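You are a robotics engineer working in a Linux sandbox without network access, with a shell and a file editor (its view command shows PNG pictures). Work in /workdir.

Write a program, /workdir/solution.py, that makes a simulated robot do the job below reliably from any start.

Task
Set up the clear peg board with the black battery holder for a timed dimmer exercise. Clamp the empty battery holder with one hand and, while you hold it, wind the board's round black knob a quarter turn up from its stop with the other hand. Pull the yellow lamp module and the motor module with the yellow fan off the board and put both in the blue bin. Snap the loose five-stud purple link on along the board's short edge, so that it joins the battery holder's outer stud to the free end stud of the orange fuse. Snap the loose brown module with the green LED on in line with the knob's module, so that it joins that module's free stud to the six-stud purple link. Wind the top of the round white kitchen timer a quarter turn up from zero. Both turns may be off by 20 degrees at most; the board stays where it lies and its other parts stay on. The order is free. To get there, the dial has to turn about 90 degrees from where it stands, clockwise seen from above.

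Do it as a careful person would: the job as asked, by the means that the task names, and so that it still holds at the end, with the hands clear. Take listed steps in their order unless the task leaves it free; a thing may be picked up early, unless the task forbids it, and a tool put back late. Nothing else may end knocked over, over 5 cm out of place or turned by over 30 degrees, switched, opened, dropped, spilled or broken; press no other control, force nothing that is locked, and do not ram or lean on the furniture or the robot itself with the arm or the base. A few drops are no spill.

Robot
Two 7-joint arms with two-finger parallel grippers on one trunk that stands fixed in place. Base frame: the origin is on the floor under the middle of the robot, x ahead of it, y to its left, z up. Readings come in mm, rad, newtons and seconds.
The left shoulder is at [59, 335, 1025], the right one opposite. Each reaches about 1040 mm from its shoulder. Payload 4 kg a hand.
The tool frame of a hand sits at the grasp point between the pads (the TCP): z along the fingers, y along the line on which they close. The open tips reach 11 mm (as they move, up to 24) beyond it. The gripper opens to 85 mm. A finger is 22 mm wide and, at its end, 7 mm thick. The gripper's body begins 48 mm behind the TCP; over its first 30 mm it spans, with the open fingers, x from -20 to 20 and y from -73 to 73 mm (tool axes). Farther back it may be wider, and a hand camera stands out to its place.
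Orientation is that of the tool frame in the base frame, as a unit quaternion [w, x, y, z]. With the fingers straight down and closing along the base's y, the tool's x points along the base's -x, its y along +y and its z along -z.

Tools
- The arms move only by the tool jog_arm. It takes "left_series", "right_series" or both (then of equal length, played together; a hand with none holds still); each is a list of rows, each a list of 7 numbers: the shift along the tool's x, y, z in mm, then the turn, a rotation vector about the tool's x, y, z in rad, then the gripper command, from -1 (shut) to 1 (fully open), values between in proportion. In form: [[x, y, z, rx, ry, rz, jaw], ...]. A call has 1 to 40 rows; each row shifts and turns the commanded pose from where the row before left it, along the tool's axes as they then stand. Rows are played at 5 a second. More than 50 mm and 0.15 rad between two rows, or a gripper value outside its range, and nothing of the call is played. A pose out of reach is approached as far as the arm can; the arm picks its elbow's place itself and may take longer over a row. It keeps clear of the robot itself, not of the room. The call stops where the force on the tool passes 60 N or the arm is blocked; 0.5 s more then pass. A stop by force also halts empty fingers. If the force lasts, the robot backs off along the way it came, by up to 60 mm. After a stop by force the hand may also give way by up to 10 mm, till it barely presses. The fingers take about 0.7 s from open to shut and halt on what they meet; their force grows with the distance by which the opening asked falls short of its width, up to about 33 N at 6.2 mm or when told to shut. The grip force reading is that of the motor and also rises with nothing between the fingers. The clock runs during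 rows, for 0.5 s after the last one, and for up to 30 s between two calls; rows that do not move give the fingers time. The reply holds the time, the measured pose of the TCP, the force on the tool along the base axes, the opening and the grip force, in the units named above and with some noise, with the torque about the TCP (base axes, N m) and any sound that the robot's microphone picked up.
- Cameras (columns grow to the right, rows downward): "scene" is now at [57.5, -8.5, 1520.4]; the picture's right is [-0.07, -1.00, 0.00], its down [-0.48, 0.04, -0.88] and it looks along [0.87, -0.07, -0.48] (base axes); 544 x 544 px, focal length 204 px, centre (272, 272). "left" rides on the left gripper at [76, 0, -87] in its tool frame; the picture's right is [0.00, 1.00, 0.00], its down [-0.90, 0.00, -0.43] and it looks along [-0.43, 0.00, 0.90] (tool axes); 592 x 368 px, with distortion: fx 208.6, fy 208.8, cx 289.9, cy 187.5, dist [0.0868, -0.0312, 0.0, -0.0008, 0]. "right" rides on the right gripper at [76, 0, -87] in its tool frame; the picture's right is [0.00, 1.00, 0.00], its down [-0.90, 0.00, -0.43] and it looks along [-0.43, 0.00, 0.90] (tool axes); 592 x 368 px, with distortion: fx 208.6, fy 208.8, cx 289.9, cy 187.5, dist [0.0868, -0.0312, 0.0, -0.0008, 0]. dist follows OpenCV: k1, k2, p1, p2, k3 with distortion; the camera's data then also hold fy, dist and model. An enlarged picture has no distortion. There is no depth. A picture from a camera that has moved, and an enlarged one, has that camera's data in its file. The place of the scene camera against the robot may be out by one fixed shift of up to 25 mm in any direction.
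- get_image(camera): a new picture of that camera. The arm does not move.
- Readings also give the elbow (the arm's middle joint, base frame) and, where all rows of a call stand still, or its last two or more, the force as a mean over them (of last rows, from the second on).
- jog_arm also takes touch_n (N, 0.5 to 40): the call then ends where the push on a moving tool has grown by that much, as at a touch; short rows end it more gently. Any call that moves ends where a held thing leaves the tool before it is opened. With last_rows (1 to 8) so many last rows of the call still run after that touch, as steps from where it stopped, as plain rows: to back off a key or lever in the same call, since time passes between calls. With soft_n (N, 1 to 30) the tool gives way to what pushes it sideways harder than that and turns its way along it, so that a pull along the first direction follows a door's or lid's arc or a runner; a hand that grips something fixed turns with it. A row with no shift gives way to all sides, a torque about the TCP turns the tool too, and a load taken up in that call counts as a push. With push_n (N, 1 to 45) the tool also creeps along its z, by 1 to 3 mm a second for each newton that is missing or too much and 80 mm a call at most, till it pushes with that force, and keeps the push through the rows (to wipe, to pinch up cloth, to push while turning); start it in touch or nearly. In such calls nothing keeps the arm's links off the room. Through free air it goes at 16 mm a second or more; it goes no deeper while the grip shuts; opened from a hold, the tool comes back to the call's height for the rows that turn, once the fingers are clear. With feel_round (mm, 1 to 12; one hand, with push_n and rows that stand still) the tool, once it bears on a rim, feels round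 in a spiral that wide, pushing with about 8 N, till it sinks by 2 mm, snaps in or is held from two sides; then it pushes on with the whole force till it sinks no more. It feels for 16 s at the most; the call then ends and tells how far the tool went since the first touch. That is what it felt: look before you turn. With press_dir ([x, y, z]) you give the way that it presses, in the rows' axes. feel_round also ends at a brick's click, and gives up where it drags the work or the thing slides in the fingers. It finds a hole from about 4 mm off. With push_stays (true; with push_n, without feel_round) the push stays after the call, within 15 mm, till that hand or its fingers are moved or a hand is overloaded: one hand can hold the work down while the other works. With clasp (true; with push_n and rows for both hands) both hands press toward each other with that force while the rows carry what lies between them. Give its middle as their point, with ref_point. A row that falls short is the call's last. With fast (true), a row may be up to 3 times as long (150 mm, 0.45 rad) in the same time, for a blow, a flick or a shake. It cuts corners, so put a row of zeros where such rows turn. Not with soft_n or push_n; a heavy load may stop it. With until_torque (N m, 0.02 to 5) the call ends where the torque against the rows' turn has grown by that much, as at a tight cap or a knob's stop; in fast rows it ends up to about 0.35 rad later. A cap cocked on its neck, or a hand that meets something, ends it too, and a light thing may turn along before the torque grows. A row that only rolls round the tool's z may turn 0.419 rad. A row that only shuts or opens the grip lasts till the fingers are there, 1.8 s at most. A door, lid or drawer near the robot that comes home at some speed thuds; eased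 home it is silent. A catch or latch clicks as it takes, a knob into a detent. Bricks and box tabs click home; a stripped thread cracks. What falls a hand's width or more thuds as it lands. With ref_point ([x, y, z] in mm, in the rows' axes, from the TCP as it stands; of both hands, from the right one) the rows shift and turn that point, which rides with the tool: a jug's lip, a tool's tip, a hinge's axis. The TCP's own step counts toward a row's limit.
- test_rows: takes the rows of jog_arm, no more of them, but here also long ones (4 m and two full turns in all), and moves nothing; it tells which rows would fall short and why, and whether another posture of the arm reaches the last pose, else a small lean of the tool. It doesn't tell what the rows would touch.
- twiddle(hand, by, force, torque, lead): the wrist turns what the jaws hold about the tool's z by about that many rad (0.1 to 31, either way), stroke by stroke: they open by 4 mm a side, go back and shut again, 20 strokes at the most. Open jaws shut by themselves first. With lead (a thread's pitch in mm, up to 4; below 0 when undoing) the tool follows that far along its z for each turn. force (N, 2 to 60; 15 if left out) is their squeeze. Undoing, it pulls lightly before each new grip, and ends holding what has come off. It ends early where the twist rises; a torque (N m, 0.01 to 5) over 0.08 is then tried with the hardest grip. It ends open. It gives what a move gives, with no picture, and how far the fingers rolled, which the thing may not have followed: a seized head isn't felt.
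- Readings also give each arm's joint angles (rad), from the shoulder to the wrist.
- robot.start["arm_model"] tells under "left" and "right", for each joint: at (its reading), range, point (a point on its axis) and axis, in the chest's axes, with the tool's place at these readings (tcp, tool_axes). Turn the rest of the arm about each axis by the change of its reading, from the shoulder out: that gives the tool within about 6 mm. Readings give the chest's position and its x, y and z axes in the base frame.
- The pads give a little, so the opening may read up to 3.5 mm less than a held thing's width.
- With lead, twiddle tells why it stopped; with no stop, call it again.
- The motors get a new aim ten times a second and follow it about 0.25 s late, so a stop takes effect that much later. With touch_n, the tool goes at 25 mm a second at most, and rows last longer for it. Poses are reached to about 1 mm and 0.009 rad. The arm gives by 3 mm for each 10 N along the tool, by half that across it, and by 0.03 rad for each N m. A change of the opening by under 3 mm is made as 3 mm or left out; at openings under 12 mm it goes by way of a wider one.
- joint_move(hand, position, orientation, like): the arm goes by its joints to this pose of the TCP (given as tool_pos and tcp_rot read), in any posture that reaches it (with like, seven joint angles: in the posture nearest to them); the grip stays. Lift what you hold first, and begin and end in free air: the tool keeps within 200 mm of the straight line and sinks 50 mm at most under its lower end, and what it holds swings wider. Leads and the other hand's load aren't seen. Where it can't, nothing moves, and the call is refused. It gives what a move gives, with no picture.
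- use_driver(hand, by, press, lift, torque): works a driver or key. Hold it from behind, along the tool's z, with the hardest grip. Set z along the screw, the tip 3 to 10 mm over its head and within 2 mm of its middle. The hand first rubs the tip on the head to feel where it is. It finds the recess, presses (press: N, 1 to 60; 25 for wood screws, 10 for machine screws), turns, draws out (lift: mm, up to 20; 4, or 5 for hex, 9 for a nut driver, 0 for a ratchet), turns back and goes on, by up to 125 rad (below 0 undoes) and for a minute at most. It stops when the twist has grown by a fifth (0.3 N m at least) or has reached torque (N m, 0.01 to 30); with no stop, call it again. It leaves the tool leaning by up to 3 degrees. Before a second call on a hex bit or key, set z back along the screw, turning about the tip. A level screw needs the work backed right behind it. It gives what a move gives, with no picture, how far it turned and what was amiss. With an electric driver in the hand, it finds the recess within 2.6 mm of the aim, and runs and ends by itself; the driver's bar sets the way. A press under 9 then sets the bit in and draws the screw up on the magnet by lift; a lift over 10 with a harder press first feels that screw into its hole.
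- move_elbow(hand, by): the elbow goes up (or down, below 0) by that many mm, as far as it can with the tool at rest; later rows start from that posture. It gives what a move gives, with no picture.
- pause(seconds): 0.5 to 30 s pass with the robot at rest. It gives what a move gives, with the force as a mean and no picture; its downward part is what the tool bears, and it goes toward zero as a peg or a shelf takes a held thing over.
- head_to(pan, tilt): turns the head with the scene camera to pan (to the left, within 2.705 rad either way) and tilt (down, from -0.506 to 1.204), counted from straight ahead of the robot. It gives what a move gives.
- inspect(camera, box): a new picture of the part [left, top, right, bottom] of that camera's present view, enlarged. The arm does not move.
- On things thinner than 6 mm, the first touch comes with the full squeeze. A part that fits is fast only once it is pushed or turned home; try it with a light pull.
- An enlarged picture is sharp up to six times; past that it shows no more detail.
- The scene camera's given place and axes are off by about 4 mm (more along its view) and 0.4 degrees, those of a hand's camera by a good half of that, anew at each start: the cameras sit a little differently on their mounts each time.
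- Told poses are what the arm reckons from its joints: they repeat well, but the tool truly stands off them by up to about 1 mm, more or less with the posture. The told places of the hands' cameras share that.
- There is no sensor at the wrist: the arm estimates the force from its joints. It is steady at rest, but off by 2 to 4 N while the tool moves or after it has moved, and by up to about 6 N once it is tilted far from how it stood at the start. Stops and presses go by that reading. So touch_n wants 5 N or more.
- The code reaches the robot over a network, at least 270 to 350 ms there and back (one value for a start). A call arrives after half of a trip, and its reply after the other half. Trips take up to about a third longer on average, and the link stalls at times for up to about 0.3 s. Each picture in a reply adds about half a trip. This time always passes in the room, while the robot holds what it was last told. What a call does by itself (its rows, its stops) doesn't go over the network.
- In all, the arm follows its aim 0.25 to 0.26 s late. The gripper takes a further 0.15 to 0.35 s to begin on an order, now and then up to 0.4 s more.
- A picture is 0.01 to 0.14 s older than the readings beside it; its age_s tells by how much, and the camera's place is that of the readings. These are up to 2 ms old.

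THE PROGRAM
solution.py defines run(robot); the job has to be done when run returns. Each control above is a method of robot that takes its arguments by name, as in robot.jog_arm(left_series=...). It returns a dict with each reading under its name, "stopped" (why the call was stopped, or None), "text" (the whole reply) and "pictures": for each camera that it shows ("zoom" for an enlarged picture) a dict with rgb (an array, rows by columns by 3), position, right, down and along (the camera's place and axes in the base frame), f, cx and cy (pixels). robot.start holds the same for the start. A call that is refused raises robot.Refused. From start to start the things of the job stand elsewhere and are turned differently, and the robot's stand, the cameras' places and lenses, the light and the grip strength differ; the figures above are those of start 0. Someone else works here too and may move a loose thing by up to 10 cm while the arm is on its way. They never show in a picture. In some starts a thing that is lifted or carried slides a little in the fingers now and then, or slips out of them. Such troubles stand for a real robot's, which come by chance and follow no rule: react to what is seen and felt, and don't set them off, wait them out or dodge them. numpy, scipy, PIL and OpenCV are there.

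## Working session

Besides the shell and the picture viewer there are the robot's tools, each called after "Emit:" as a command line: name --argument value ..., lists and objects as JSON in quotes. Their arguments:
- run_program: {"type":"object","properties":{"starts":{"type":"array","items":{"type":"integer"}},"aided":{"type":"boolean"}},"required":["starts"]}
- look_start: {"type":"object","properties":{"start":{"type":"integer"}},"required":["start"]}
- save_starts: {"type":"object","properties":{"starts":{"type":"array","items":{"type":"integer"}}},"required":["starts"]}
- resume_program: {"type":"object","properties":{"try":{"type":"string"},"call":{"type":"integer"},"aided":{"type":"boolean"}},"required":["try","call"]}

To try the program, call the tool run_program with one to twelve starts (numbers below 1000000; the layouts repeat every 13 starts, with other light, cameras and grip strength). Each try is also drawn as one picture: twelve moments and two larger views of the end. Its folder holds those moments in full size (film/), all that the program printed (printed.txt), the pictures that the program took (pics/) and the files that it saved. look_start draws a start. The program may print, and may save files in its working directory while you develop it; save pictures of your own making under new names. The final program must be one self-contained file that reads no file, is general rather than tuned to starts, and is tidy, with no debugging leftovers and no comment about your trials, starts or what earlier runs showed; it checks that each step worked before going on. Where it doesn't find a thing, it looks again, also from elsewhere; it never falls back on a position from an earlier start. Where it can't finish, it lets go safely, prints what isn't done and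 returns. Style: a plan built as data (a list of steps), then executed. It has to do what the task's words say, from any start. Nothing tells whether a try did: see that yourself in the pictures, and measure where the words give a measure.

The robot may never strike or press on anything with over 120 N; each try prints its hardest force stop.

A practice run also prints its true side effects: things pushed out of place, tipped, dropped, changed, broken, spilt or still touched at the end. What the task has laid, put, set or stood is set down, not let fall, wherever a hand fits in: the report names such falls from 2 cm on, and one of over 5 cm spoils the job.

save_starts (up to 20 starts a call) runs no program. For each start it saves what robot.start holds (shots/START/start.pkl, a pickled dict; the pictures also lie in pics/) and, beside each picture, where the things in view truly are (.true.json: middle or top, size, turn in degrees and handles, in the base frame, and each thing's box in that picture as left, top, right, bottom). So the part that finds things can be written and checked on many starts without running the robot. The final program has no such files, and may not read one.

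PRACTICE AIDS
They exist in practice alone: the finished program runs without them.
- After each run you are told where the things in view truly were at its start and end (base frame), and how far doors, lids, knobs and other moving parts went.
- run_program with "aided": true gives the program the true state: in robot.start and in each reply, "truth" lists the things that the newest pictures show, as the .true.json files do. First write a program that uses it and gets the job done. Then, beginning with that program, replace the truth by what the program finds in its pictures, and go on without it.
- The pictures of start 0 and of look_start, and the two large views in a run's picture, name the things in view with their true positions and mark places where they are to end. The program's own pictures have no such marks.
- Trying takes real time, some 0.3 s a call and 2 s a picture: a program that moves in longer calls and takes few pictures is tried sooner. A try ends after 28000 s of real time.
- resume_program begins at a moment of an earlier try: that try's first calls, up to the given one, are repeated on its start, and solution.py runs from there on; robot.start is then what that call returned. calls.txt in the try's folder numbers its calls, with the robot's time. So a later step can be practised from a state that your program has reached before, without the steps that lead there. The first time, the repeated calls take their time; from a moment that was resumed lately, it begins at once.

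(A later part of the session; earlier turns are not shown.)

Emit:
run_program --starts '[28,30,33,31]'

```text
start 28: the program ran to its end; ended at 1086 s after 483 calls; force stops 0; side effects: none; picture: runs/049_start28/film.png
truly, at the start (base frame, mm): battery holder middle [636.0, -31.0, 915.0], turned -168.0 degrees; dimmer knob middle [477.0, 41.0, 924.0], turned to 0.0 degrees (shut 0.0, open 270.0); lamp module middle [544.0, -2.0, 928.0], turned -168.0 degrees; spares bin middle [864.0, -118.0, 962.0], turned 72.0 degrees; fan motor middle [434.0, -26.0, 929.0], turned -168.0 degrees; practice board middle [530.0, -5.0, 904.0], turned -168.0 degrees; dial middle [573.0, -218.0, 948.0], turned to 0.0 degrees (shut 0.0, open 355.0); fan middle [434.0, -26.0, 950.0], turned to -0.0 degrees (shut 0.0, open 360.0); medium link middle [444.0, 62.0, 917.0], turned -168.0 degrees; fan key middle [422.0, 29.0, 920.0], slid to -0.0 (shut 0.0, open 3.0); push key module middle [422.0, 29.0, 911.0], turned -168.0 degrees; dimmer module middle [477.0, 41.0, 911.0], turned -168.0 degrees; green led module middle [478.0, -200.0, 906.0], turned 0.0 degrees; medium link middle [553.0, 86.0, 917.0], turned -168.0 degrees; lamp switch module middle [532.0, 53.0, 910.0], turned -168.0 degrees; six-stud link middle [509.0, -38.0, 910.0], turned -168.0 degrees
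truly, at the end (base frame, mm): battery holder middle [637.0, -31.0, 915.0], turned -168.0 degrees; dimmer knob middle [477.0, 41.0, 924.0], turned to 0.0 degrees (shut 0.0, open 270.0); lamp module middle [544.0, -1.0, 928.0], turned -167.0 degrees; spares bin middle [864.0, -118.0, 962.0], turned 72.0 degrees; fan motor middle [435.0, -26.0, 929.0], turned -167.0 degrees; practice board middle [530.0, -4.0, 904.0], turned -167.0 degrees; dial middle [573.0, -218.0, 948.0], turned to 0.0 degrees (shut 0.0, open 355.0); battery middle [528.0, -442.0, 911.0], turned -4.0 degrees; magnifying glass middle [498.0, 630.0, 909.0], turned -80.0 degrees; battery middle [544.0, -404.0, 911.0], turned 2.0 degrees; battery tray middle [536.0, -385.0, 910.0], turned 0.0 degrees; battery middle [543.0, -366.0, 911.0], turned 2.0 degrees; battery middle [534.0, -328.0, 911.0], turned 0.0 degrees; microfibre cloth middle [554.0, -666.0, 903.0], its own corners [[383.0, -502.0, 903.0], [392.0, -826.0, 904.0], [715.0, -823.0, 903.0], [706.0, -500.0, 905.0]], 100% lying open; green led module middle [478.0, -200.0, 906.0], turned 0.0 degrees
truly, parts that move: dimmer knob turns from 0 (shut) to 270 (open) degrees: 0 at the start, 0 to 135.6 on the way, 0 at the end; dial turns from 0 (shut) to 355 (open) degrees: 0 at the start, 0 to 0 on the way, 0 at the end; fan turns from 0 (shut) to 360 (open) degrees: -0 at the start, -0 to -0 on the way, 0 at the end; fan key slides from 0 (shut) to 3 (open) mm: -0 at the start, -0 to -0 on the way, -0 at the end; lamp switch slides from 0 (shut) to 6 (open) mm: 0 at the start, 0 to 0 on the way, 0 at the end; front bay spring slides from 0 (shut) to 3 (open) mm: -0 at the start, -0 to -0 on the way, -0 at the end; back bay spring slides from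 0 (shut) to 3 (open) mm: -0 at the start, -0 to -0 on the way, -0 at the end
199 t5: holder loose
{'t3': ['--38', '--2', '--26'], 't5': ['R-8', 'R-10', '-+5'], 'tj': ['--28', '--28', '--28'], 'light': ['-+6', '--14', 'R+6']}
1086 All steps are done.
sounds P@108 S@161 P@187 S@220 P@265 S@344 P@658 S@695 P@878 S@927 P@980 S@1013 P@1043

start 30: the program ran to its end; ended at 917 s after 439 calls; force stops 0; side effects: none; picture: runs/049_start30/film.png
truly, at the start (base frame, mm): battery holder middle [429.0, 131.0, 915.0], turned -44.0 degrees; dimmer knob middle [459.0, -42.0, 924.0], turned to 0.0 degrees (shut 0.0, open 270.0); lamp module middle [457.0, 38.0, 928.0], turned -43.0 degrees; spares bin middle [870.0, -93.0, 962.0], turned -160.0 degrees; fan motor middle [538.0, -39.0, 929.0], turned -43.0 degrees; practice board middle [467.0, 28.0, 904.0], turned -43.0 degrees; dial middle [747.0, -395.0, 948.0], turned to 0.0 degrees (shut 0.0, open 355.0); fuse module middle [338.0, 35.0, 910.0], turned -43.0 degrees; medium link middle [379.0, -4.0, 917.0], turned -43.0 degrees; medium link middle [460.0, -81.0, 917.0], turned -43.0 degrees; lamp switch module middle [418.0, -3.0, 910.0], turned -43.0 degrees; fan key middle [500.0, -80.0, 920.0], slid to -0.0 (shut 0.0, open 3.0); dimmer module middle [459.0, -42.0, 911.0], turned -43.0 degrees; six-stud link middle [507.0, 29.0, 910.0], turned -43.0 degrees; push key module middle [500.0, -80.0, 911.0], turned -43.0 degrees; fan middle [538.0, -39.0, 950.0], turned to -0.0 degrees (shut 0.0, open 360.0)
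truly, at the end (base frame, mm): battery holder middle [421.0, 135.0, 915.0], turned -42.0 degrees; dimmer knob middle [456.0, -37.0, 924.0], turned to 120.1 degrees (shut 0.0, open 270.0); lamp module middle [452.0, 42.0, 928.0], turned -42.0 degrees; spares bin middle [870.0, -93.0, 962.0], turned -160.0 degrees; fan motor middle [535.0, -32.0, 929.0], turned -42.0 degrees; practice board middle [462.0, 33.0, 904.0], turned -42.0 degrees; dial middle [747.0, -395.0, 948.0], turned to 0.0 degrees (shut 0.0, open 355.0); magnifying glass middle [448.0, 580.0, 909.0], turned -80.0 degrees; battery middle [581.0, -492.0, 911.0], turned -4.0 degrees; battery middle [597.0, -454.0, 911.0], turned 2.0 degrees; battery tray middle [589.0, -435.0, 910.0], turned 0.0 degrees; battery middle [596.0, -416.0, 911.0], turned 2.0 degrees; battery middle [587.0, -378.0, 911.0], turned 0.0 degrees; green led module middle [531.0, -250.0, 906.0], turned 0.0 degrees; microfibre cloth middle [504.0, -716.0, 903.0], its own corners [[333.0, -552.0, 903.0], [342.0, -876.0, 904.0], [665.0, -873.0, 903.0], [656.0, -550.0, 905.0]], 100% lying open
truly, parts that move: dimmer knob turns from 0 (shut) to 270 (open) degrees: 0 at the start, 0 to 120.2 on the way, 120.1 at the end; dial turns from 0 (shut) to 355 (open) degrees: 0 at the start, 0 to 0 on the way, 0 at the end; fan key slides from 0 (shut) to 3 (open) mm: -0 at the start, -0 to -0 on the way, -0 at the end; fan turns from 0 (shut) to 360 (open) degrees: -0 at the start, -0 to -0 on the way, 0 at the end; front bay spring slides from 0 (shut) to 3 (open) mm: -0 at the start, -0 to -0 on the way, -0 at the end; lamp switch slides from 0 (shut) to 6 (open) mm: 0 at the start, 0 to 0 on the way, 0 at the end; back bay spring slides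 from 0 (shut) to 3 (open) mm: -0 at the start, -0 to -0 on the way, -0 at the end; left side bench drawer slides from 0 (shut) to 415 (open) mm: 0 at the start, 0 to 0 on the way, 0 at the end
172 t5: holder loose
{'t3': ['--8', '-+0', '--2'], 't5': ['-+7', 'R-0', 'R-0'], 'tj': ['--58', '--24', '--22'], 'light': ['-+2', 'C+2', 'RR+2']}
916 All steps are done.
sounds P@162 S@188 P@397 S@430 P@532 S@566 PP@724 S@770 S@792 P@896

start 33: the program ran to its end; ended at 1101 s after 516 calls; force stops 0; side effects: rail c came off; dimmer came off; picture: runs/049_start33/film.png
truly, at the start (base frame, mm): battery holder middle [555.0, 1.0, 915.0], turned 177.0 degrees; dimmer knob middle [419.0, 112.0, 924.0], turned to 0.0 degrees (shut 0.0, open 270.0); lamp module middle [473.0, 53.0, 928.0], turned 178.0 degrees; spares bin middle [781.0, -115.0, 962.0], turned 176.0 degrees; fan motor middle [361.0, 58.0, 929.0], turned 178.0 degrees; practice board middle [459.0, 54.0, 904.0], turned 178.0 degrees; dial middle [599.0, -367.0, 948.0], turned to 0.0 degrees (shut 0.0, open 355.0); fan middle [361.0, 58.0, 950.0], turned to -0.0 degrees (shut 0.0, open 360.0); fan key middle [364.0, 114.0, 920.0], slid to -0.0 (shut 0.0, open 3.0); medium link middle [393.0, 141.0, 917.0], turned 178.0 degrees; push key module middle [364.0, 114.0, 911.0], turned 178.0 degrees; green led module middle [402.0, -150.0, 906.0], turned 0.0 degrees; dimmer module middle [419.0, 112.0, 911.0], turned 178.0 degrees; lamp switch module middle [475.0, 109.0, 910.0], turned 178.0 degrees; six-stud link middle [430.0, 27.0, 910.0], turned 178.0 degrees; medium link middle [505.0, 136.0, 917.0], turned 178.0 degrees
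truly, at the end (base frame, mm): battery holder middle [558.0, 5.0, 915.0], turned 177.0 degrees; dimmer knob middle [429.0, 116.0, 924.0], turned to 125.6 degrees (shut 0.0, open 270.0); lamp module middle [477.0, 59.0, 928.0], turned 176.0 degrees; spares bin middle [781.0, -115.0, 962.0], turned 176.0 degrees; fan motor middle [365.0, 66.0, 929.0], turned 176.0 degrees; practice board middle [463.0, 60.0, 904.0], turned 176.0 degrees; dial middle [599.0, -367.0, 948.0], turned to 0.0 degrees (shut 0.0, open 355.0); battery middle [452.0, -392.0, 911.0], turned -4.0 degrees; battery middle [468.0, -354.0, 911.0], turned 2.0 degrees; battery tray middle [460.0, -335.0, 910.0], turned 0.0 degrees; battery middle [467.0, -316.0, 911.0], turned 2.0 degrees; magnifying glass middle [448.0, 680.0, 909.0], turned -80.0 degrees; battery middle [458.0, -278.0, 911.0], turned 0.0 degrees; microfibre cloth middle [504.0, -616.0, 903.0], its own corners [[333.0, -452.0, 903.0], [342.0, -776.0, 904.0], [665.0, -773.0, 903.0], [656.0, -450.0, 905.0]], 100% lying open; five-stud link middle [532.0, 280.0, 905.0], turned 0.0 degrees; kitchen timer middle [599.0, -367.0, 917.0], turned -70.0 degrees
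truly, parts that move: dimmer knob turns from 0 (shut) to 270 (open) degrees: 0 at the start, 0 to 155.3 on the way, 125.6 at the end; dial turns from 0 (shut) to 355 (open) degrees: 0 at the start, 0 to 0 on the way, 0 at the end; fan turns from 0 (shut) to 360 (open) degrees: -0 at the start, -0 to -0 on the way, 0 at the end; fan key slides from 0 (shut) to 3 (open) mm: -0 at the start, -0 to -0 on the way, -0 at the end; lamp switch slides from 0 (shut) to 6 (open) mm: 0 at the start, 0 to 0 on the way, 0 at the end; front bay spring slides from 0 (shut) to 3 (open) mm: -0 at the start, -0 to -0 on the way, -0 at the end; back bay spring slides from 0 (shut) to 3 (open) mm: -0 at the start, -0 to -0 on the way, -0 at the end
{'t3': ['R-8', '--12', '--14'], 't5': ['R-73', '--91', '--6'], 'tj': ['R-42', '--30', '--88'], 'light': ['RRR+0', '-+0', '--22']}
1101 All steps are done.
sounds P@129 S@208 P@257 S@338 S@464 PPP@513 S@544 P@579

start 31: the program ran to its end; ended at 1350 s after 630 calls; force stops 0; side effects: none; picture: runs/049_start31/film.png
truly, at the start (base frame, mm): battery holder middle [404.0, 57.0, 915.0], turned 78.0 degrees; dimmer knob middle [536.0, 172.0, 924.0], turned to 0.0 degrees (shut 0.0, open 270.0); lamp module middle [469.0, 129.0, 928.0], turned 78.0 degrees; spares bin middle [817.0, 171.0, 962.0], turned 70.0 degrees; fan motor middle [493.0, 239.0, 929.0], turned 78.0 degrees; practice board middle [472.0, 143.0, 904.0], turned 78.0 degrees; dial middle [856.0, -119.0, 948.0], turned to 0.0 degrees (shut 0.0, open 355.0); fan middle [493.0, 239.0, 950.0], turned to -0.0 degrees (shut 0.0, open 360.0); six-stud link middle [451.0, 176.0, 910.0], turned 78.0 degrees; fuse module middle [533.0, 29.0, 910.0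], turned 78.0 degrees; lamp switch module middle [524.0, 117.0, 910.0], turned 78.0 degrees; dimmer module middle [536.0, 172.0, 911.0], turned 78.0 degrees; green led module middle [513.0, -200.0, 906.0], turned 0.0 degrees; fan key middle [547.0, 227.0, 920.0], slid to -0.0 (shut 0.0, open 3.0); medium link middle [545.0, 84.0, 917.0], turned 78.0 degrees; push key module middle [547.0, 227.0, 911.0], turned 78.0 degrees
truly, at the end (base frame, mm): battery holder middle [404.0, 60.0, 915.0], turned 77.0 degrees; dimmer knob middle [536.0, 171.0, 924.0], turned to 131.5 degrees (shut 0.0, open 270.0); lamp module middle [470.0, 132.0, 928.0], turned 77.0 degrees; spares bin middle [817.0, 171.0, 962.0], turned 70.0 degrees; fan motor middle [495.0, 241.0, 929.0], turned 77.0 degrees; practice board middle [473.0, 145.0, 904.0], turned 77.0 degrees; dial middle [856.0, -119.0, 948.0], turned to 0.0 degrees (shut 0.0, open 355.0); magnifying glass middle [448.0, 630.0, 909.0], turned -80.0 degrees; battery middle [563.0, -442.0, 911.0], turned -4.0 degrees; fan middle [495.0, 241.0, 950.0], turned to 0.0 degrees (shut 0.0, open 360.0); battery middle [579.0, -404.0, 911.0], turned 2.0 degrees; battery tray middle [571.0, -385.0, 910.0], turned 0.0 degrees; microfibre cloth middle [504.0, -666.0, 903.0], its own corners [[333.0, -502.0, 903.0], [342.0, -826.0, 904.0], [665.0, -823.0, 903.0], [656.0, -500.0, 905.0]], 100% lying open; battery middle [578.0, -366.0, 911.0], turned 2.0 degrees; battery middle [569.0, -328.0, 911.0], turned 0.0 degrees; six-stud link middle [452.0, 179.0, 910.0], turned 77.0 degrees
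truly, parts that move: dimmer knob turns from 0 (shut) to 270 (open) degrees: 0 at the start, 0 to 131.5 on the way, 131.5 at the end; dial turns from 0 (shut) to 355 (open) degrees: 0 at the start, 0 to 0 on the way, 0 at the end; fan turns from 0 (shut) to 360 (open) degrees: -0 at the start, -0 to -0 on the way, 0 at the end; fan key slides from 0 (shut) to 3 (open) mm: -0 at the start, -0 to -0 on the way, -0 at the end; lamp switch slides from 0 (shut) to 6 (open) mm: 0 at the start, 0 to 0 on the way, 0 at the end; front bay spring slides from 0 (shut) to 3 (open) mm: -0 at the start, -0 to -0 on the way, -0 at the end; back bay spring slides from 0 (shut) to 3 (open) mm: -0 at the start, -0 to -0 on the way, -0 at the end
642 t5: holder loose
822 tj: the left hand met something on its way in
{'t3': ['--4', 'T-8', 'TTO-18'], 't5': ['RO-2', 'O-91', 'TTPR-8'], 'tj': ['--52', '--42', 'O-20'], 'light': ['--2', 'RR-4', 'CR-91']}
1350 All steps are done.
sounds P@175 P@177 S@260 PP@452 SP@547 P@593 S@595 P@630 P@710 S@779 P@784 P@899 P@918 S@976 P@1035 P@1038 S@1066 S@1087 P@1091 P@1110 PS@1120 PP@1170 S@1175 P@1177 S@1235 P@1239 S@1256 PP@1322 PS@1324 P@1327
```

```bash
cd /workdir/dev; ls; cat mk.sh; wc -l *.py; cat a_head.py b_arm.py
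```

```text
a_head.py
b_arm.py
base.py
binopt.py
c_vision.py
d_bench.py
dbg_collect.py
ds.py
e_job.py
kin0.py
layouts.py
mk.sh
mont.py
mounts.pkl
old_motion.py
p0_models.py
p1_motion.py
p2_vision.py
rect.py
vt.py
x_clamp.py
y_exp.py
y_knob.py
z_debug.py
#!/bin/sh
cd /workdir/dev; cat a_head.py b_arm.py c_vision.py d_bench.py e_job.py "$@" > ../solution.py; python3 -m pyflakes ../solution.py 2>/dev/null; python3 -c "import ast;ast.parse(open('../solution.py').read())"; wc -l ../solution.py
   200 a_head.py
   219 b_arm.py
   105 base.py
    57 binopt.py
   270 c_vision.py
   263 d_bench.py
    49 dbg_collect.py
    26 ds.py
   469 e_job.py
    26 kin0.py
     4 layouts.py
    12 mont.py
   244 old_motion.py
    19 p0_models.py
   244 p1_motion.py
   224 p2_vision.py
    29 rect.py
     7 vt.py
    31 x_clamp.py
    74 y_exp.py
     1 y_knob.py
    56 z_debug.py
  2629 total
"""Sets up the peg board for a timed dimmer exercise.

The job is the list PLAN at the end of this file. The head camera finds the things, a hand
camera measures each again just before it is touched, and every step checks its own result.
Lengths are in mm and angles in degrees unless a comment says otherwise.
"""
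import itertools
import math
from collections import Counter, namedtuple
from contextlib import contextmanager

import cv2
import numpy as np
from scipy.optimize import differential_evolution, least_squares
from scipy.spatial.distance import cdist
from scipy.spatial.transform import Rotation


class Trouble(Exception):
    """A step cannot go on as it was begun."""


# ---------------------------------------------------------------- geometry

UP = np.array([0.0, 0.0, 1.0])
DOWNWARD = np.diag([1.0, -1.0, -1.0])


def wrap(angle):
    return (angle + 180.0) % 360.0 - 180.0


def turn(axis, angle):
    return Rotation.from_euler(axis, angle, degrees=True).as_matrix()


def bearing(vector):
    return math.degrees(math.atan2(vector[1], vector[0]))


def attitude(heading, pitch=0.0):
    """Tool axes: camera side toward `heading`, fingers leaning that way by `pitch`."""
    return turn("z", heading) @ DOWNWARD @ turn("y", pitch)


def lean_and_heading(axes):
    """Split tool axes into a lean (a rotation vector) and the heading under it."""
    normal = np.cross(-UP, axes[:, 2])
    size = np.linalg.norm(normal)
    lean = normal * math.atan2(size, -axes[2, 2]) / max(size, 1e-9)
    return lean, bearing((Rotation.from_rotvec(-lean).as_matrix() @ axes)[:, 0])


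class Pose(namedtuple("Pose", "at axes")):
    """A frame: its origin, and its axes as columns."""

    def point(self, local):
        return self.at + np.asarray(local, float) @ self.axes.T

    def local(self, point):
        return (np.asarray(point, float) - self.at) @ self.axes

    def times(self, other):
        return Pose(self.point(other.at), self.axes @ other.axes)

    def inverse(self):
        return Pose(self.local(np.zeros(3)), self.axes.T)

    def raised(self, height):
        return Pose(self.at + UP * height, self.axes)

    def turned(self, angle):
        return Pose(self.at, turn("z", angle) @ self.axes)

    def backed(self, distance):
        return Pose(self.at - self.axes[:, 2] * distance, self.axes)


class Place(namedtuple("Place", "x y z yaw")):
    """Where a thing stands: the middle of its underside and its turn."""

    @property
    def pose(self):
        return Pose(np.array(self[:3], float), turn("z", self.yaw))

    def point(self, local):
        return self.pose.point(local)

    def local(self, point):
        return self.pose.local(point)

    def child(self, x, y, z, yaw=0.0):
        return Place(*self.point([x, y, z]), wrap(self.yaw + yaw))

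    def distance(self, other):
        return math.hypot(self.x - other.x, self.y - other.y)


def between(start, end, step, swing=None):
    """Poses after `start` up to `end`, turning about the vertical by `swing`."""
    lean0, heading0 = lean_and_heading(start.axes)
    lean1, heading1 = lean_and_heading(end.axes)
    if swing is None:
        swing = wrap(heading1 - heading0)
    angle = math.radians(abs(swing)) + np.linalg.norm(lean1 - lean0)
    count = max(1, math.ceil(max(np.linalg.norm(end.at - start.at) / step, angle / 0.13)))
    return [Pose(start.at + t * (end.at - start.at),
                 Rotation.from_rotvec(lean0 + t * (lean1 - lean0)).as_matrix() @ attitude(heading0 + t * swing))
            for t in np.arange(1, count + 1) / count]


def block(x0, x1, y0, y1, z0, z1, step=math.inf):
    """Points along the edges of a box; its corners alone if no step is given."""
    lines = [np.linspace(low, high, max(2, math.ceil((high - low) / step) + 1))
             for low, high in ((x0, x1), (y0, y1), (z0, z1))]
    points = np.array(list(itertools.product(*lines)))
    return points[((points == [x0, y0, z0]) | (points == [x1, y1, z1])).sum(axis=1) >= 2]


def rings(circles, count):
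    """Points on circles about the z axis, each given as radius and height."""
    angles = np.arange(count) * 2 * math.pi / count
    return np.array([(radius * math.cos(a), radius * math.sin(a), z) for radius, z in circles for a in angles])


def gap(points, obstacles):
    """The least distance from the points to any of the boxes, each given with its place."""
    least = math.inf
    for place, box in obstacles:
        local = place.local(points)
        outside = np.maximum(np.maximum(box.min(axis=0) - local, local - box.max(axis=0)), 0.0)
        least = min(least, np.linalg.norm(outside, axis=-1).min())
    return least


# ---------------------------------------------------------------- the things of the job

# A pattern is a thing seen from above: patches of (colour, weight, x0, x1, y0, y1) at one height.
# It must score `least`; with `partly` one of its colours may be hidden.
Pattern = namedtuple("Pattern", "height turns partly least patches")
Thing = namedtuple("Thing", "name pattern shape")
Part = namedtuple("Part", "name pattern shape width length studs seat")


def flanks(colour, weight, x0, x1, y0, y1):
    """A patch and its opposite across the thing's middle."""
    return [(colour, weight, x0, x1, y0, y1), (colour, weight, -x1, -x0, -y1, -y0)]


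def stud_row(*along):
    return np.array([(0.0, y, PLATE) for y in along])


WORK_AREA = Place(680.0, 0.0, 900.0, 0.0)     # where the search begins; the height is measured
WORK_HALF = (390.0, 660.0)
PLATE, STUD_TOP, STUD_RADIUS = 7.0, 10.0, 4.3   # of every snap part, from its underside
UPPER_LEVEL = 12.2                              # underside of a part that is snapped onto others

BOARD = Thing("peg board", Pattern(14.0, 360, True, 0.3, [
    ("purple", 0.7, 0, 84, 22, 34), ("purple", 0.2, -48, -28, 22, 34), ("purple", 0.6, -72, -12, -90, -78),
    ("purple", 0.6, 40, 100, -90, -78), ("orange", 0.7, -134, -80, -93, -75), ("black", 0.4, -134, -62, 20, 78)]),
    [block(-140, 140, -98, 98, 0, 7), block(-137, -59, 17, 81, 0, 26), block(-137, 110, -95, -17, 0, 24),
     block(-49, 105, 21, 35, 0, 15), block(33, 51, -65, -47, 0, 31)])
BOARD_STUDS = np.array([(x, 28, 12.0) for x in (-126, -70, -42, 14, 42, 70)] + [(-126, -84, 12.0), (42, -28, 12.0)]
                       + [(x, -84, 19.4) for x in (-70, -42, -14, 42, 70, 98)])
BOARD_LINKS = [block(-54, 110, 17, 39, -99, 99), block(-82, -2, -95, -73, -99, 99), block(30, 110, -95, -73, -99, 99)]
PROBE_STUDS = [(42.0, 28.0, 15.0), (-42.0, -84.0, 22.2), (70.0, -84.0, 22.2)]
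HOLDER, HOLDER_WIDTH = (-98.0, 49.0, 19.0), 59.0
KNOB, KNOB_WIDTH = (42.0, -56.0, 31.0), 17.0     # the middle of its top
PRESS_SPOTS = [(-98.0, 28.0, 12.0), KNOB, (70.0, -84.0, 22.2), (42.0, -84.0, 22.2)]

MODULE = block(-11, 11, -39, 39, 0, PLATE, 26)
LAMP = Part("lamp module", None, [MODULE, block(-7, 7, -7, 7, 0, 33)], 22.6, 78.0, stud_row(-28, 28), (-14, 0))
FAN = Part("fan module", None, [MODULE, rings([(30, 40)], 12)], 22.6, 78.0, stud_row(-28, 28), (98, 0))
LINK = Part("five-stud link", Pattern(PLATE, 180, True, 0.3, [
    ("purple", 1.0, -5, 5, -62, 62), *flanks("purple", -0.4, -5, 5, 66, 84), *flanks("purple", -0.4, 12, 20, -62, 62)]),
    [block(-6.5, 6.5, -63, 63, 0, PLATE, 21)], 13.3, 126.0, stud_row(-56, -28, 0, 28, 56), (-126, -28))
LED = Part("LED module", Pattern(PLATE, 180, False, 0.3, [
    ("brown", 1.4, -9, 9, -36, 36), *flanks("brown", -0.5, 14, 22, -36, 36), ("green", 40, -9, 9, -24, 24)]),
    [MODULE], 22.6, 78.0, stud_row(-28, 28), (42, 0))

BIN_SHAPE = [block(-74, -68, -117, 115, 0, 125), block(68, 74, -117, 115, 0, 125),
             block(-74, 74, 103, 115, 0, 125), block(-74, 74, -117, 115, 0, 65)]
BIN_FLOOR, BIN_RIM = 4.0, 125.0
BLUE_BIN, RED_BIN = (Thing(colour + " bin", Pattern(60.0, 1, False, 0.4, [
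    (colour, 1.0, -80, 80, -60, 60), ("wood", 0.6, -150, 0, 150, 200), ("wood", 0.6, -150, 0, -200, -150)]),
    BIN_SHAPE) for colour in ("blue", "red"))

DIAL_RADIUS, DIAL_GRIP = 31.0, 43.5
DIAL_SHAPE = [rings([(DIAL_RADIUS, 35.5), (DIAL_RADIUS, 52), (29.5, 57), (26, 60), (22, 61)], 48)]
TIMER = Thing("kitchen timer", Pattern(58.0, 1, False, 0.4, [
    ("white", 1.0, -20, 20, -20, 20), *flanks("white", -0.4, -20, 20, 38, 50), ("white", -0.4, 36, 48, -20, 20),
    *flanks("wood", 0.5, -40, 40, 38, 50)]), [block(-29, 29, -29, 29, 0, 61)])


def room_in_bin(local):
    """The least distance to the bin's walls for sets of points in its frame; below 0 in a wall."""
    x, y, z = np.moveaxis(local, -1, 0)
    inside = np.minimum(np.minimum(67 - abs(x), 103 - y), np.maximum(y + 108, z - 65))
    return np.maximum(np.maximum(z - BIN_RIM, -118 - y), inside).min(axis=-1)


# ---------------------------------------------------------------- arms

UPPER_ARM, FOREARM, HAND = 420.7, 314.3, 309.5
STRETCH = 728.0                                   # farthest use of shoulder to wrist
ELBOW_LIMIT, WRIST_LIMIT, ROLL_LIMIT = 2.45, 1.99, 2.9   # rad, with a reserve
ELBOW_OUT = 0.2                                   # rad, the elbow's usual lean
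GUARD, TOUCH = 8.0, 5.0                           # N: an obstacle, a touch that is meant

Load = namedtuple("Load", "part hold taken")      # hold: the part's pose in the tool frame


def fingertip(opening):
    """How far the fingers reach beyond the grasp point."""
    return float(np.interp(opening, [0, 35, 62, 85], [24.0, 23.3, 19.0, 11.0]))


def hand_points(opening):
    """Points on the outside of a hand, in its tool frame."""
    inner, tip = opening / 2, fingertip(opening)
    knuckle = np.linspace([17, inner + 33, -22], [17, 67 + 0.1 * opening, -74], 6)
    finger = np.vstack([block(-11, 11, inner, inner + 9, tip - 8, tip, 12),
                        block(-11, 11, inner, inner + 13, -18, tip - 14, 14), knuckle, knuckle * [-1, 1, 1]])
    return np.vstack([finger, finger * [1, -1, 1], block(-20, 20, -42, 42, -105, -48, 21),
                      block(-55, -40, -16, 16, -121, -85, 16), block(66, 98, -13, 13, -117, -86, 32),
                      block(38, 76, -45, 45, -165, -143, 45), rings([(38, z) for z in range(-105, -250, -14)], 12)])


def squared(hold):
    """A part's pose in the tool frame once the pads have centred it and lined it up."""
    across = np.array([0.0, np.sign(hold.axes[1, 0]), 0.0])
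    along = hold.axes[:, 1] * [1, 0, 1] / math.hypot(*hold.axes[::2, 1])
    return Pose(hold.at * [1, 0, 1], np.column_stack([across, along, np.cross(across, along)]))


class Arm:
    """One arm: its reach, its commanded pose and its moves."""

    def __init__(self, robot, name, sounds):
        self.robot, self.name, self.sounds = robot, name, sounds
        self.side = 1 if name == "left" else -1
        self.shoulder = np.array(robot.start["chest position"]) + [60.0, 330.0 * self.side, 0.0]
        self.home = Pose(self.shoulder + [240.0, 140.0 * self.side, 155.0], attitude(0.0))
        self.reading = robot.start
        self.pose = self.measured
        self.opening = 85.0
        self.level = WORK_AREA.z                  # the bench's height as this arm reckons it
        self.load = None

    @property
    def measured(self):
        w, x, y, z = self.reading[self.name + "_tcp_rot"]
        return Pose(np.array(self.reading[self.name + "_tool_pos"], float), Rotation.from_quat([x, y, z, w]).as_matrix())

    @property
    def width(self):
        return self.reading[self.name + "_width"]

    def body(self):
        """Points on the hand and on what it holds, in the tool frame."""
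        if not self.load:
            return hand_points(self.opening)
        return np.vstack([hand_points(self.load.part.width), self.load.hold.point(np.vstack(self.load.part.shape))])

    def outward(self, point):
        return bearing(np.asarray(point)[:3] - self.shoulder)

    def leaned(self, axes, point, angle):
        """The axes leaned so that the fingers point away from the shoulder."""
        heading = self.outward(point)
        return turn("z", heading) @ turn("y", -angle) @ turn("z", -heading) @ axes

    def elbow_and_wrist(self, pose):
        wrist = pose.backed(HAND).at
        span = np.linalg.norm(wrist - self.shoulder)
        if not 250.0 < span <= STRETCH:
            return None
        along = (wrist - self.shoulder) / span
        foot = (UPPER_ARM ** 2 - FOREARM ** 2 + span ** 2) / (2 * span)
        up = UP - along * along[2]
        up /= np.linalg.norm(up)
        out = math.cos(ELBOW_OUT) * up + math.sin(ELBOW_OUT) * self.side * np.cross(up, along)
        return self.shoulder + foot * along + math.sqrt(UPPER_ARM ** 2 - foot ** 2) * out, wrist

    def bends(self, pose):
        """The angles (rad) of elbow, wrist and roll for a pose; None beyond the stretch."""
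        joints = self.elbow_and_wrist(pose)
        if joints is None:
            return None
        elbow, wrist = joints
        upper, fore = (elbow - self.shoulder) / UPPER_ARM, (wrist - elbow) / FOREARM
        x, y, z = fore @ pose.axes
        return math.acos(min(upper @ fore, 1.0)), math.acos(np.clip(z, -1.0, 1.0)), -math.atan2(y, x)

    def reaches(self, *poses):
        """Whether the arm can go through these poses with no joint at its end."""
        bends = [self.bends(pose) for pose in poses]
        if None in bends:
            return False
        bends = np.unwrap(bends, axis=0)
        return bool(np.all(np.abs(bends) <= [ELBOW_LIMIT, WRIST_LIMIT, ROLL_LIMIT]))

    def spheres(self, pose):
        """The arm from its elbow on as centres and radii."""
        elbow, wrist = self.elbow_and_wrist(pose) or [pose.backed(HAND).at] * 2
        limb = np.vstack([np.linspace(elbow, wrist, 10), np.linspace(wrist, pose.backed(240).at, 3)])
        hand = pose.point(self.body())
        return np.vstack([limb, hand]), np.repeat([52.0, 0.0], [len(limb), len(hand)])

    def gap_to(self, other, other_pose, poses):
        """The least distance to the other arm along some poses of this one."""
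        other_points, other_radii = other.spheres(other_pose)
        return min((cdist(points, other_points) - radii[:, None] - other_radii).min()
                   for points, radii in map(self.spheres, poses))

    def drawn_in(self, pose):
        """The pose, moved level toward the shoulder as far as the reach demands."""
        toward = -turn("z", self.outward(pose.at))[:, 0]
        for distance in np.arange(0.0, 400.0, 4.0):
            trial = Pose(pose.at + toward * distance, pose.axes)
            bends = self.bends(trial)
            if bends is not None and bends[1] < WRIST_LIMIT:
                return trial
        return pose

    def route(self, goal, height):
        """Poses to the goal by way of `height`, turning the way that the wrist allows."""
        out, over = (self.drawn_in(pose.raised(max(0.0, height - pose.at[2]))) for pose in (self.pose, goal))
        swing = wrap(lean_and_heading(goal.axes)[1] - lean_and_heading(self.pose.axes)[1])
        routes = []
        for way in (swing, swing - math.copysign(360.0, swing)):
            poses = between(self.pose, out, 30.0) + between(out, over, 35.0, way) + between(over, goal, 30.0)
            poses = [self.drawn_in(pose) for pose in poses[:-1]] + [goal]
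            rolls = np.unwrap([bends[2] for bends in map(self.bends, [self.pose] + poses) if bends])
            routes.append((abs(rolls[-1]) + 0.001 * abs(way), poses))
        return min(routes, key=lambda route: route[0])[1]

    def rows(self, poses):
        jaw = float(np.clip(self.opening / 42.5 - 1.0, -1.0, 1.0))
        rows = []
        for last, pose in zip([self.pose] + poses, poses):
            shift = last.local(pose.at)
            spin = Rotation.from_matrix(last.axes.T @ pose.axes).as_rotvec()
            count = max(1, math.ceil(max(np.linalg.norm(shift) / 48.0, np.linalg.norm(spin) / 0.145)))
            for part in range(count):
                back = Rotation.from_rotvec(-spin * part / count)
                rows.append([*map(float, back.apply(shift / count)), *map(float, spin / count), jaw])
        return rows

    def jog(self, rows, **options):
        self.reading = self.robot.jog_arm(**{self.name + "_series": rows}, **options)
        for line in self.reading["text"].splitlines():
            if line.startswith("heard"):
                self.sounds.update({sound: line.count(sound) for sound in ("pop", "snap")})
        return self.reading["stopped"]

    def follow(self, poses, **options):
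        """Go through the poses. True if a touch that was asked for ended the move."""
        while poses:
            batch = poses[:30]
            stopped = self.jog(self.rows(batch), **options)
            short = "out of reach" in self.reading["text"]
            self.pose = self.measured if stopped or short else batch[-1]
            if self.load and self.width < self.load.part.width - 5:
                part, self.load = self.load.part, None
                raise Trouble("the %s slipped out of the fingers" % part.name)
            if stopped and "as much as was asked" in stopped:
                return True
            if stopped and "left the tool" in stopped:
                nearest = np.argmin([np.linalg.norm(pose.at - self.pose.at) for pose in batch])
                poses = poses[min(nearest + 1, len(poses) - 1):]
            elif stopped:
                raise Trouble("the %s arm stopped: %s" % (self.name, stopped))
            elif np.linalg.norm(self.pose.at - batch[-1].at) > 4:
                raise Trouble("the %s arm fell short" % self.name)
            else:
                poses = poses[30:]
        return False

    def line(self, pose, step=20.0, **options):
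        return self.follow(between(self.pose, pose, step), **options)

    def settle(self, pose):
        """Come to rest very near a pose. The joints stick on tiny steps, so each try starts from above."""
        for _ in range(5):
            self.follow([pose.raised(4)] * 2 + [pose] * 4)
            if np.linalg.norm((self.measured.at - pose.at)[:2]) < 0.4:
                return

    def grip(self, *openings):
        """Take the fingers to each opening in turn: a halt just short of a thing spares it the jolt."""
        for self.opening in openings:
            self.follow([self.pose] * 2)

    def push(self, force, rows=None, **options):
        """Push along the fingers, standing still unless rows are given."""
        stopped = self.jog(rows or self.rows([self.pose] * 7), push_n=force, **options)
        self.pose = self.measured
        if stopped:
            raise Trouble("the %s arm stopped: %s" % (self.name, stopped))

    @contextmanager
    def visit(self, pose, opening, touch=False):
        """Go in to a pose, feeling for obstacles, and always come out again the same way.

        With `touch` the move may end early on something; the block is told whether it did.
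        """
        outside = self.pose
        try:
            touched = self.line(pose, 5.0, touch_n=TOUCH if touch else GUARD)
            if touched and not touch:
                raise Trouble("the %s hand met something on its way in" % self.name)
            yield touched
        finally:
            if not self.load and self.opening != opening:
                self.grip(opening)
            self.line(outside, 12.0)
            self.pose = self.measured
```

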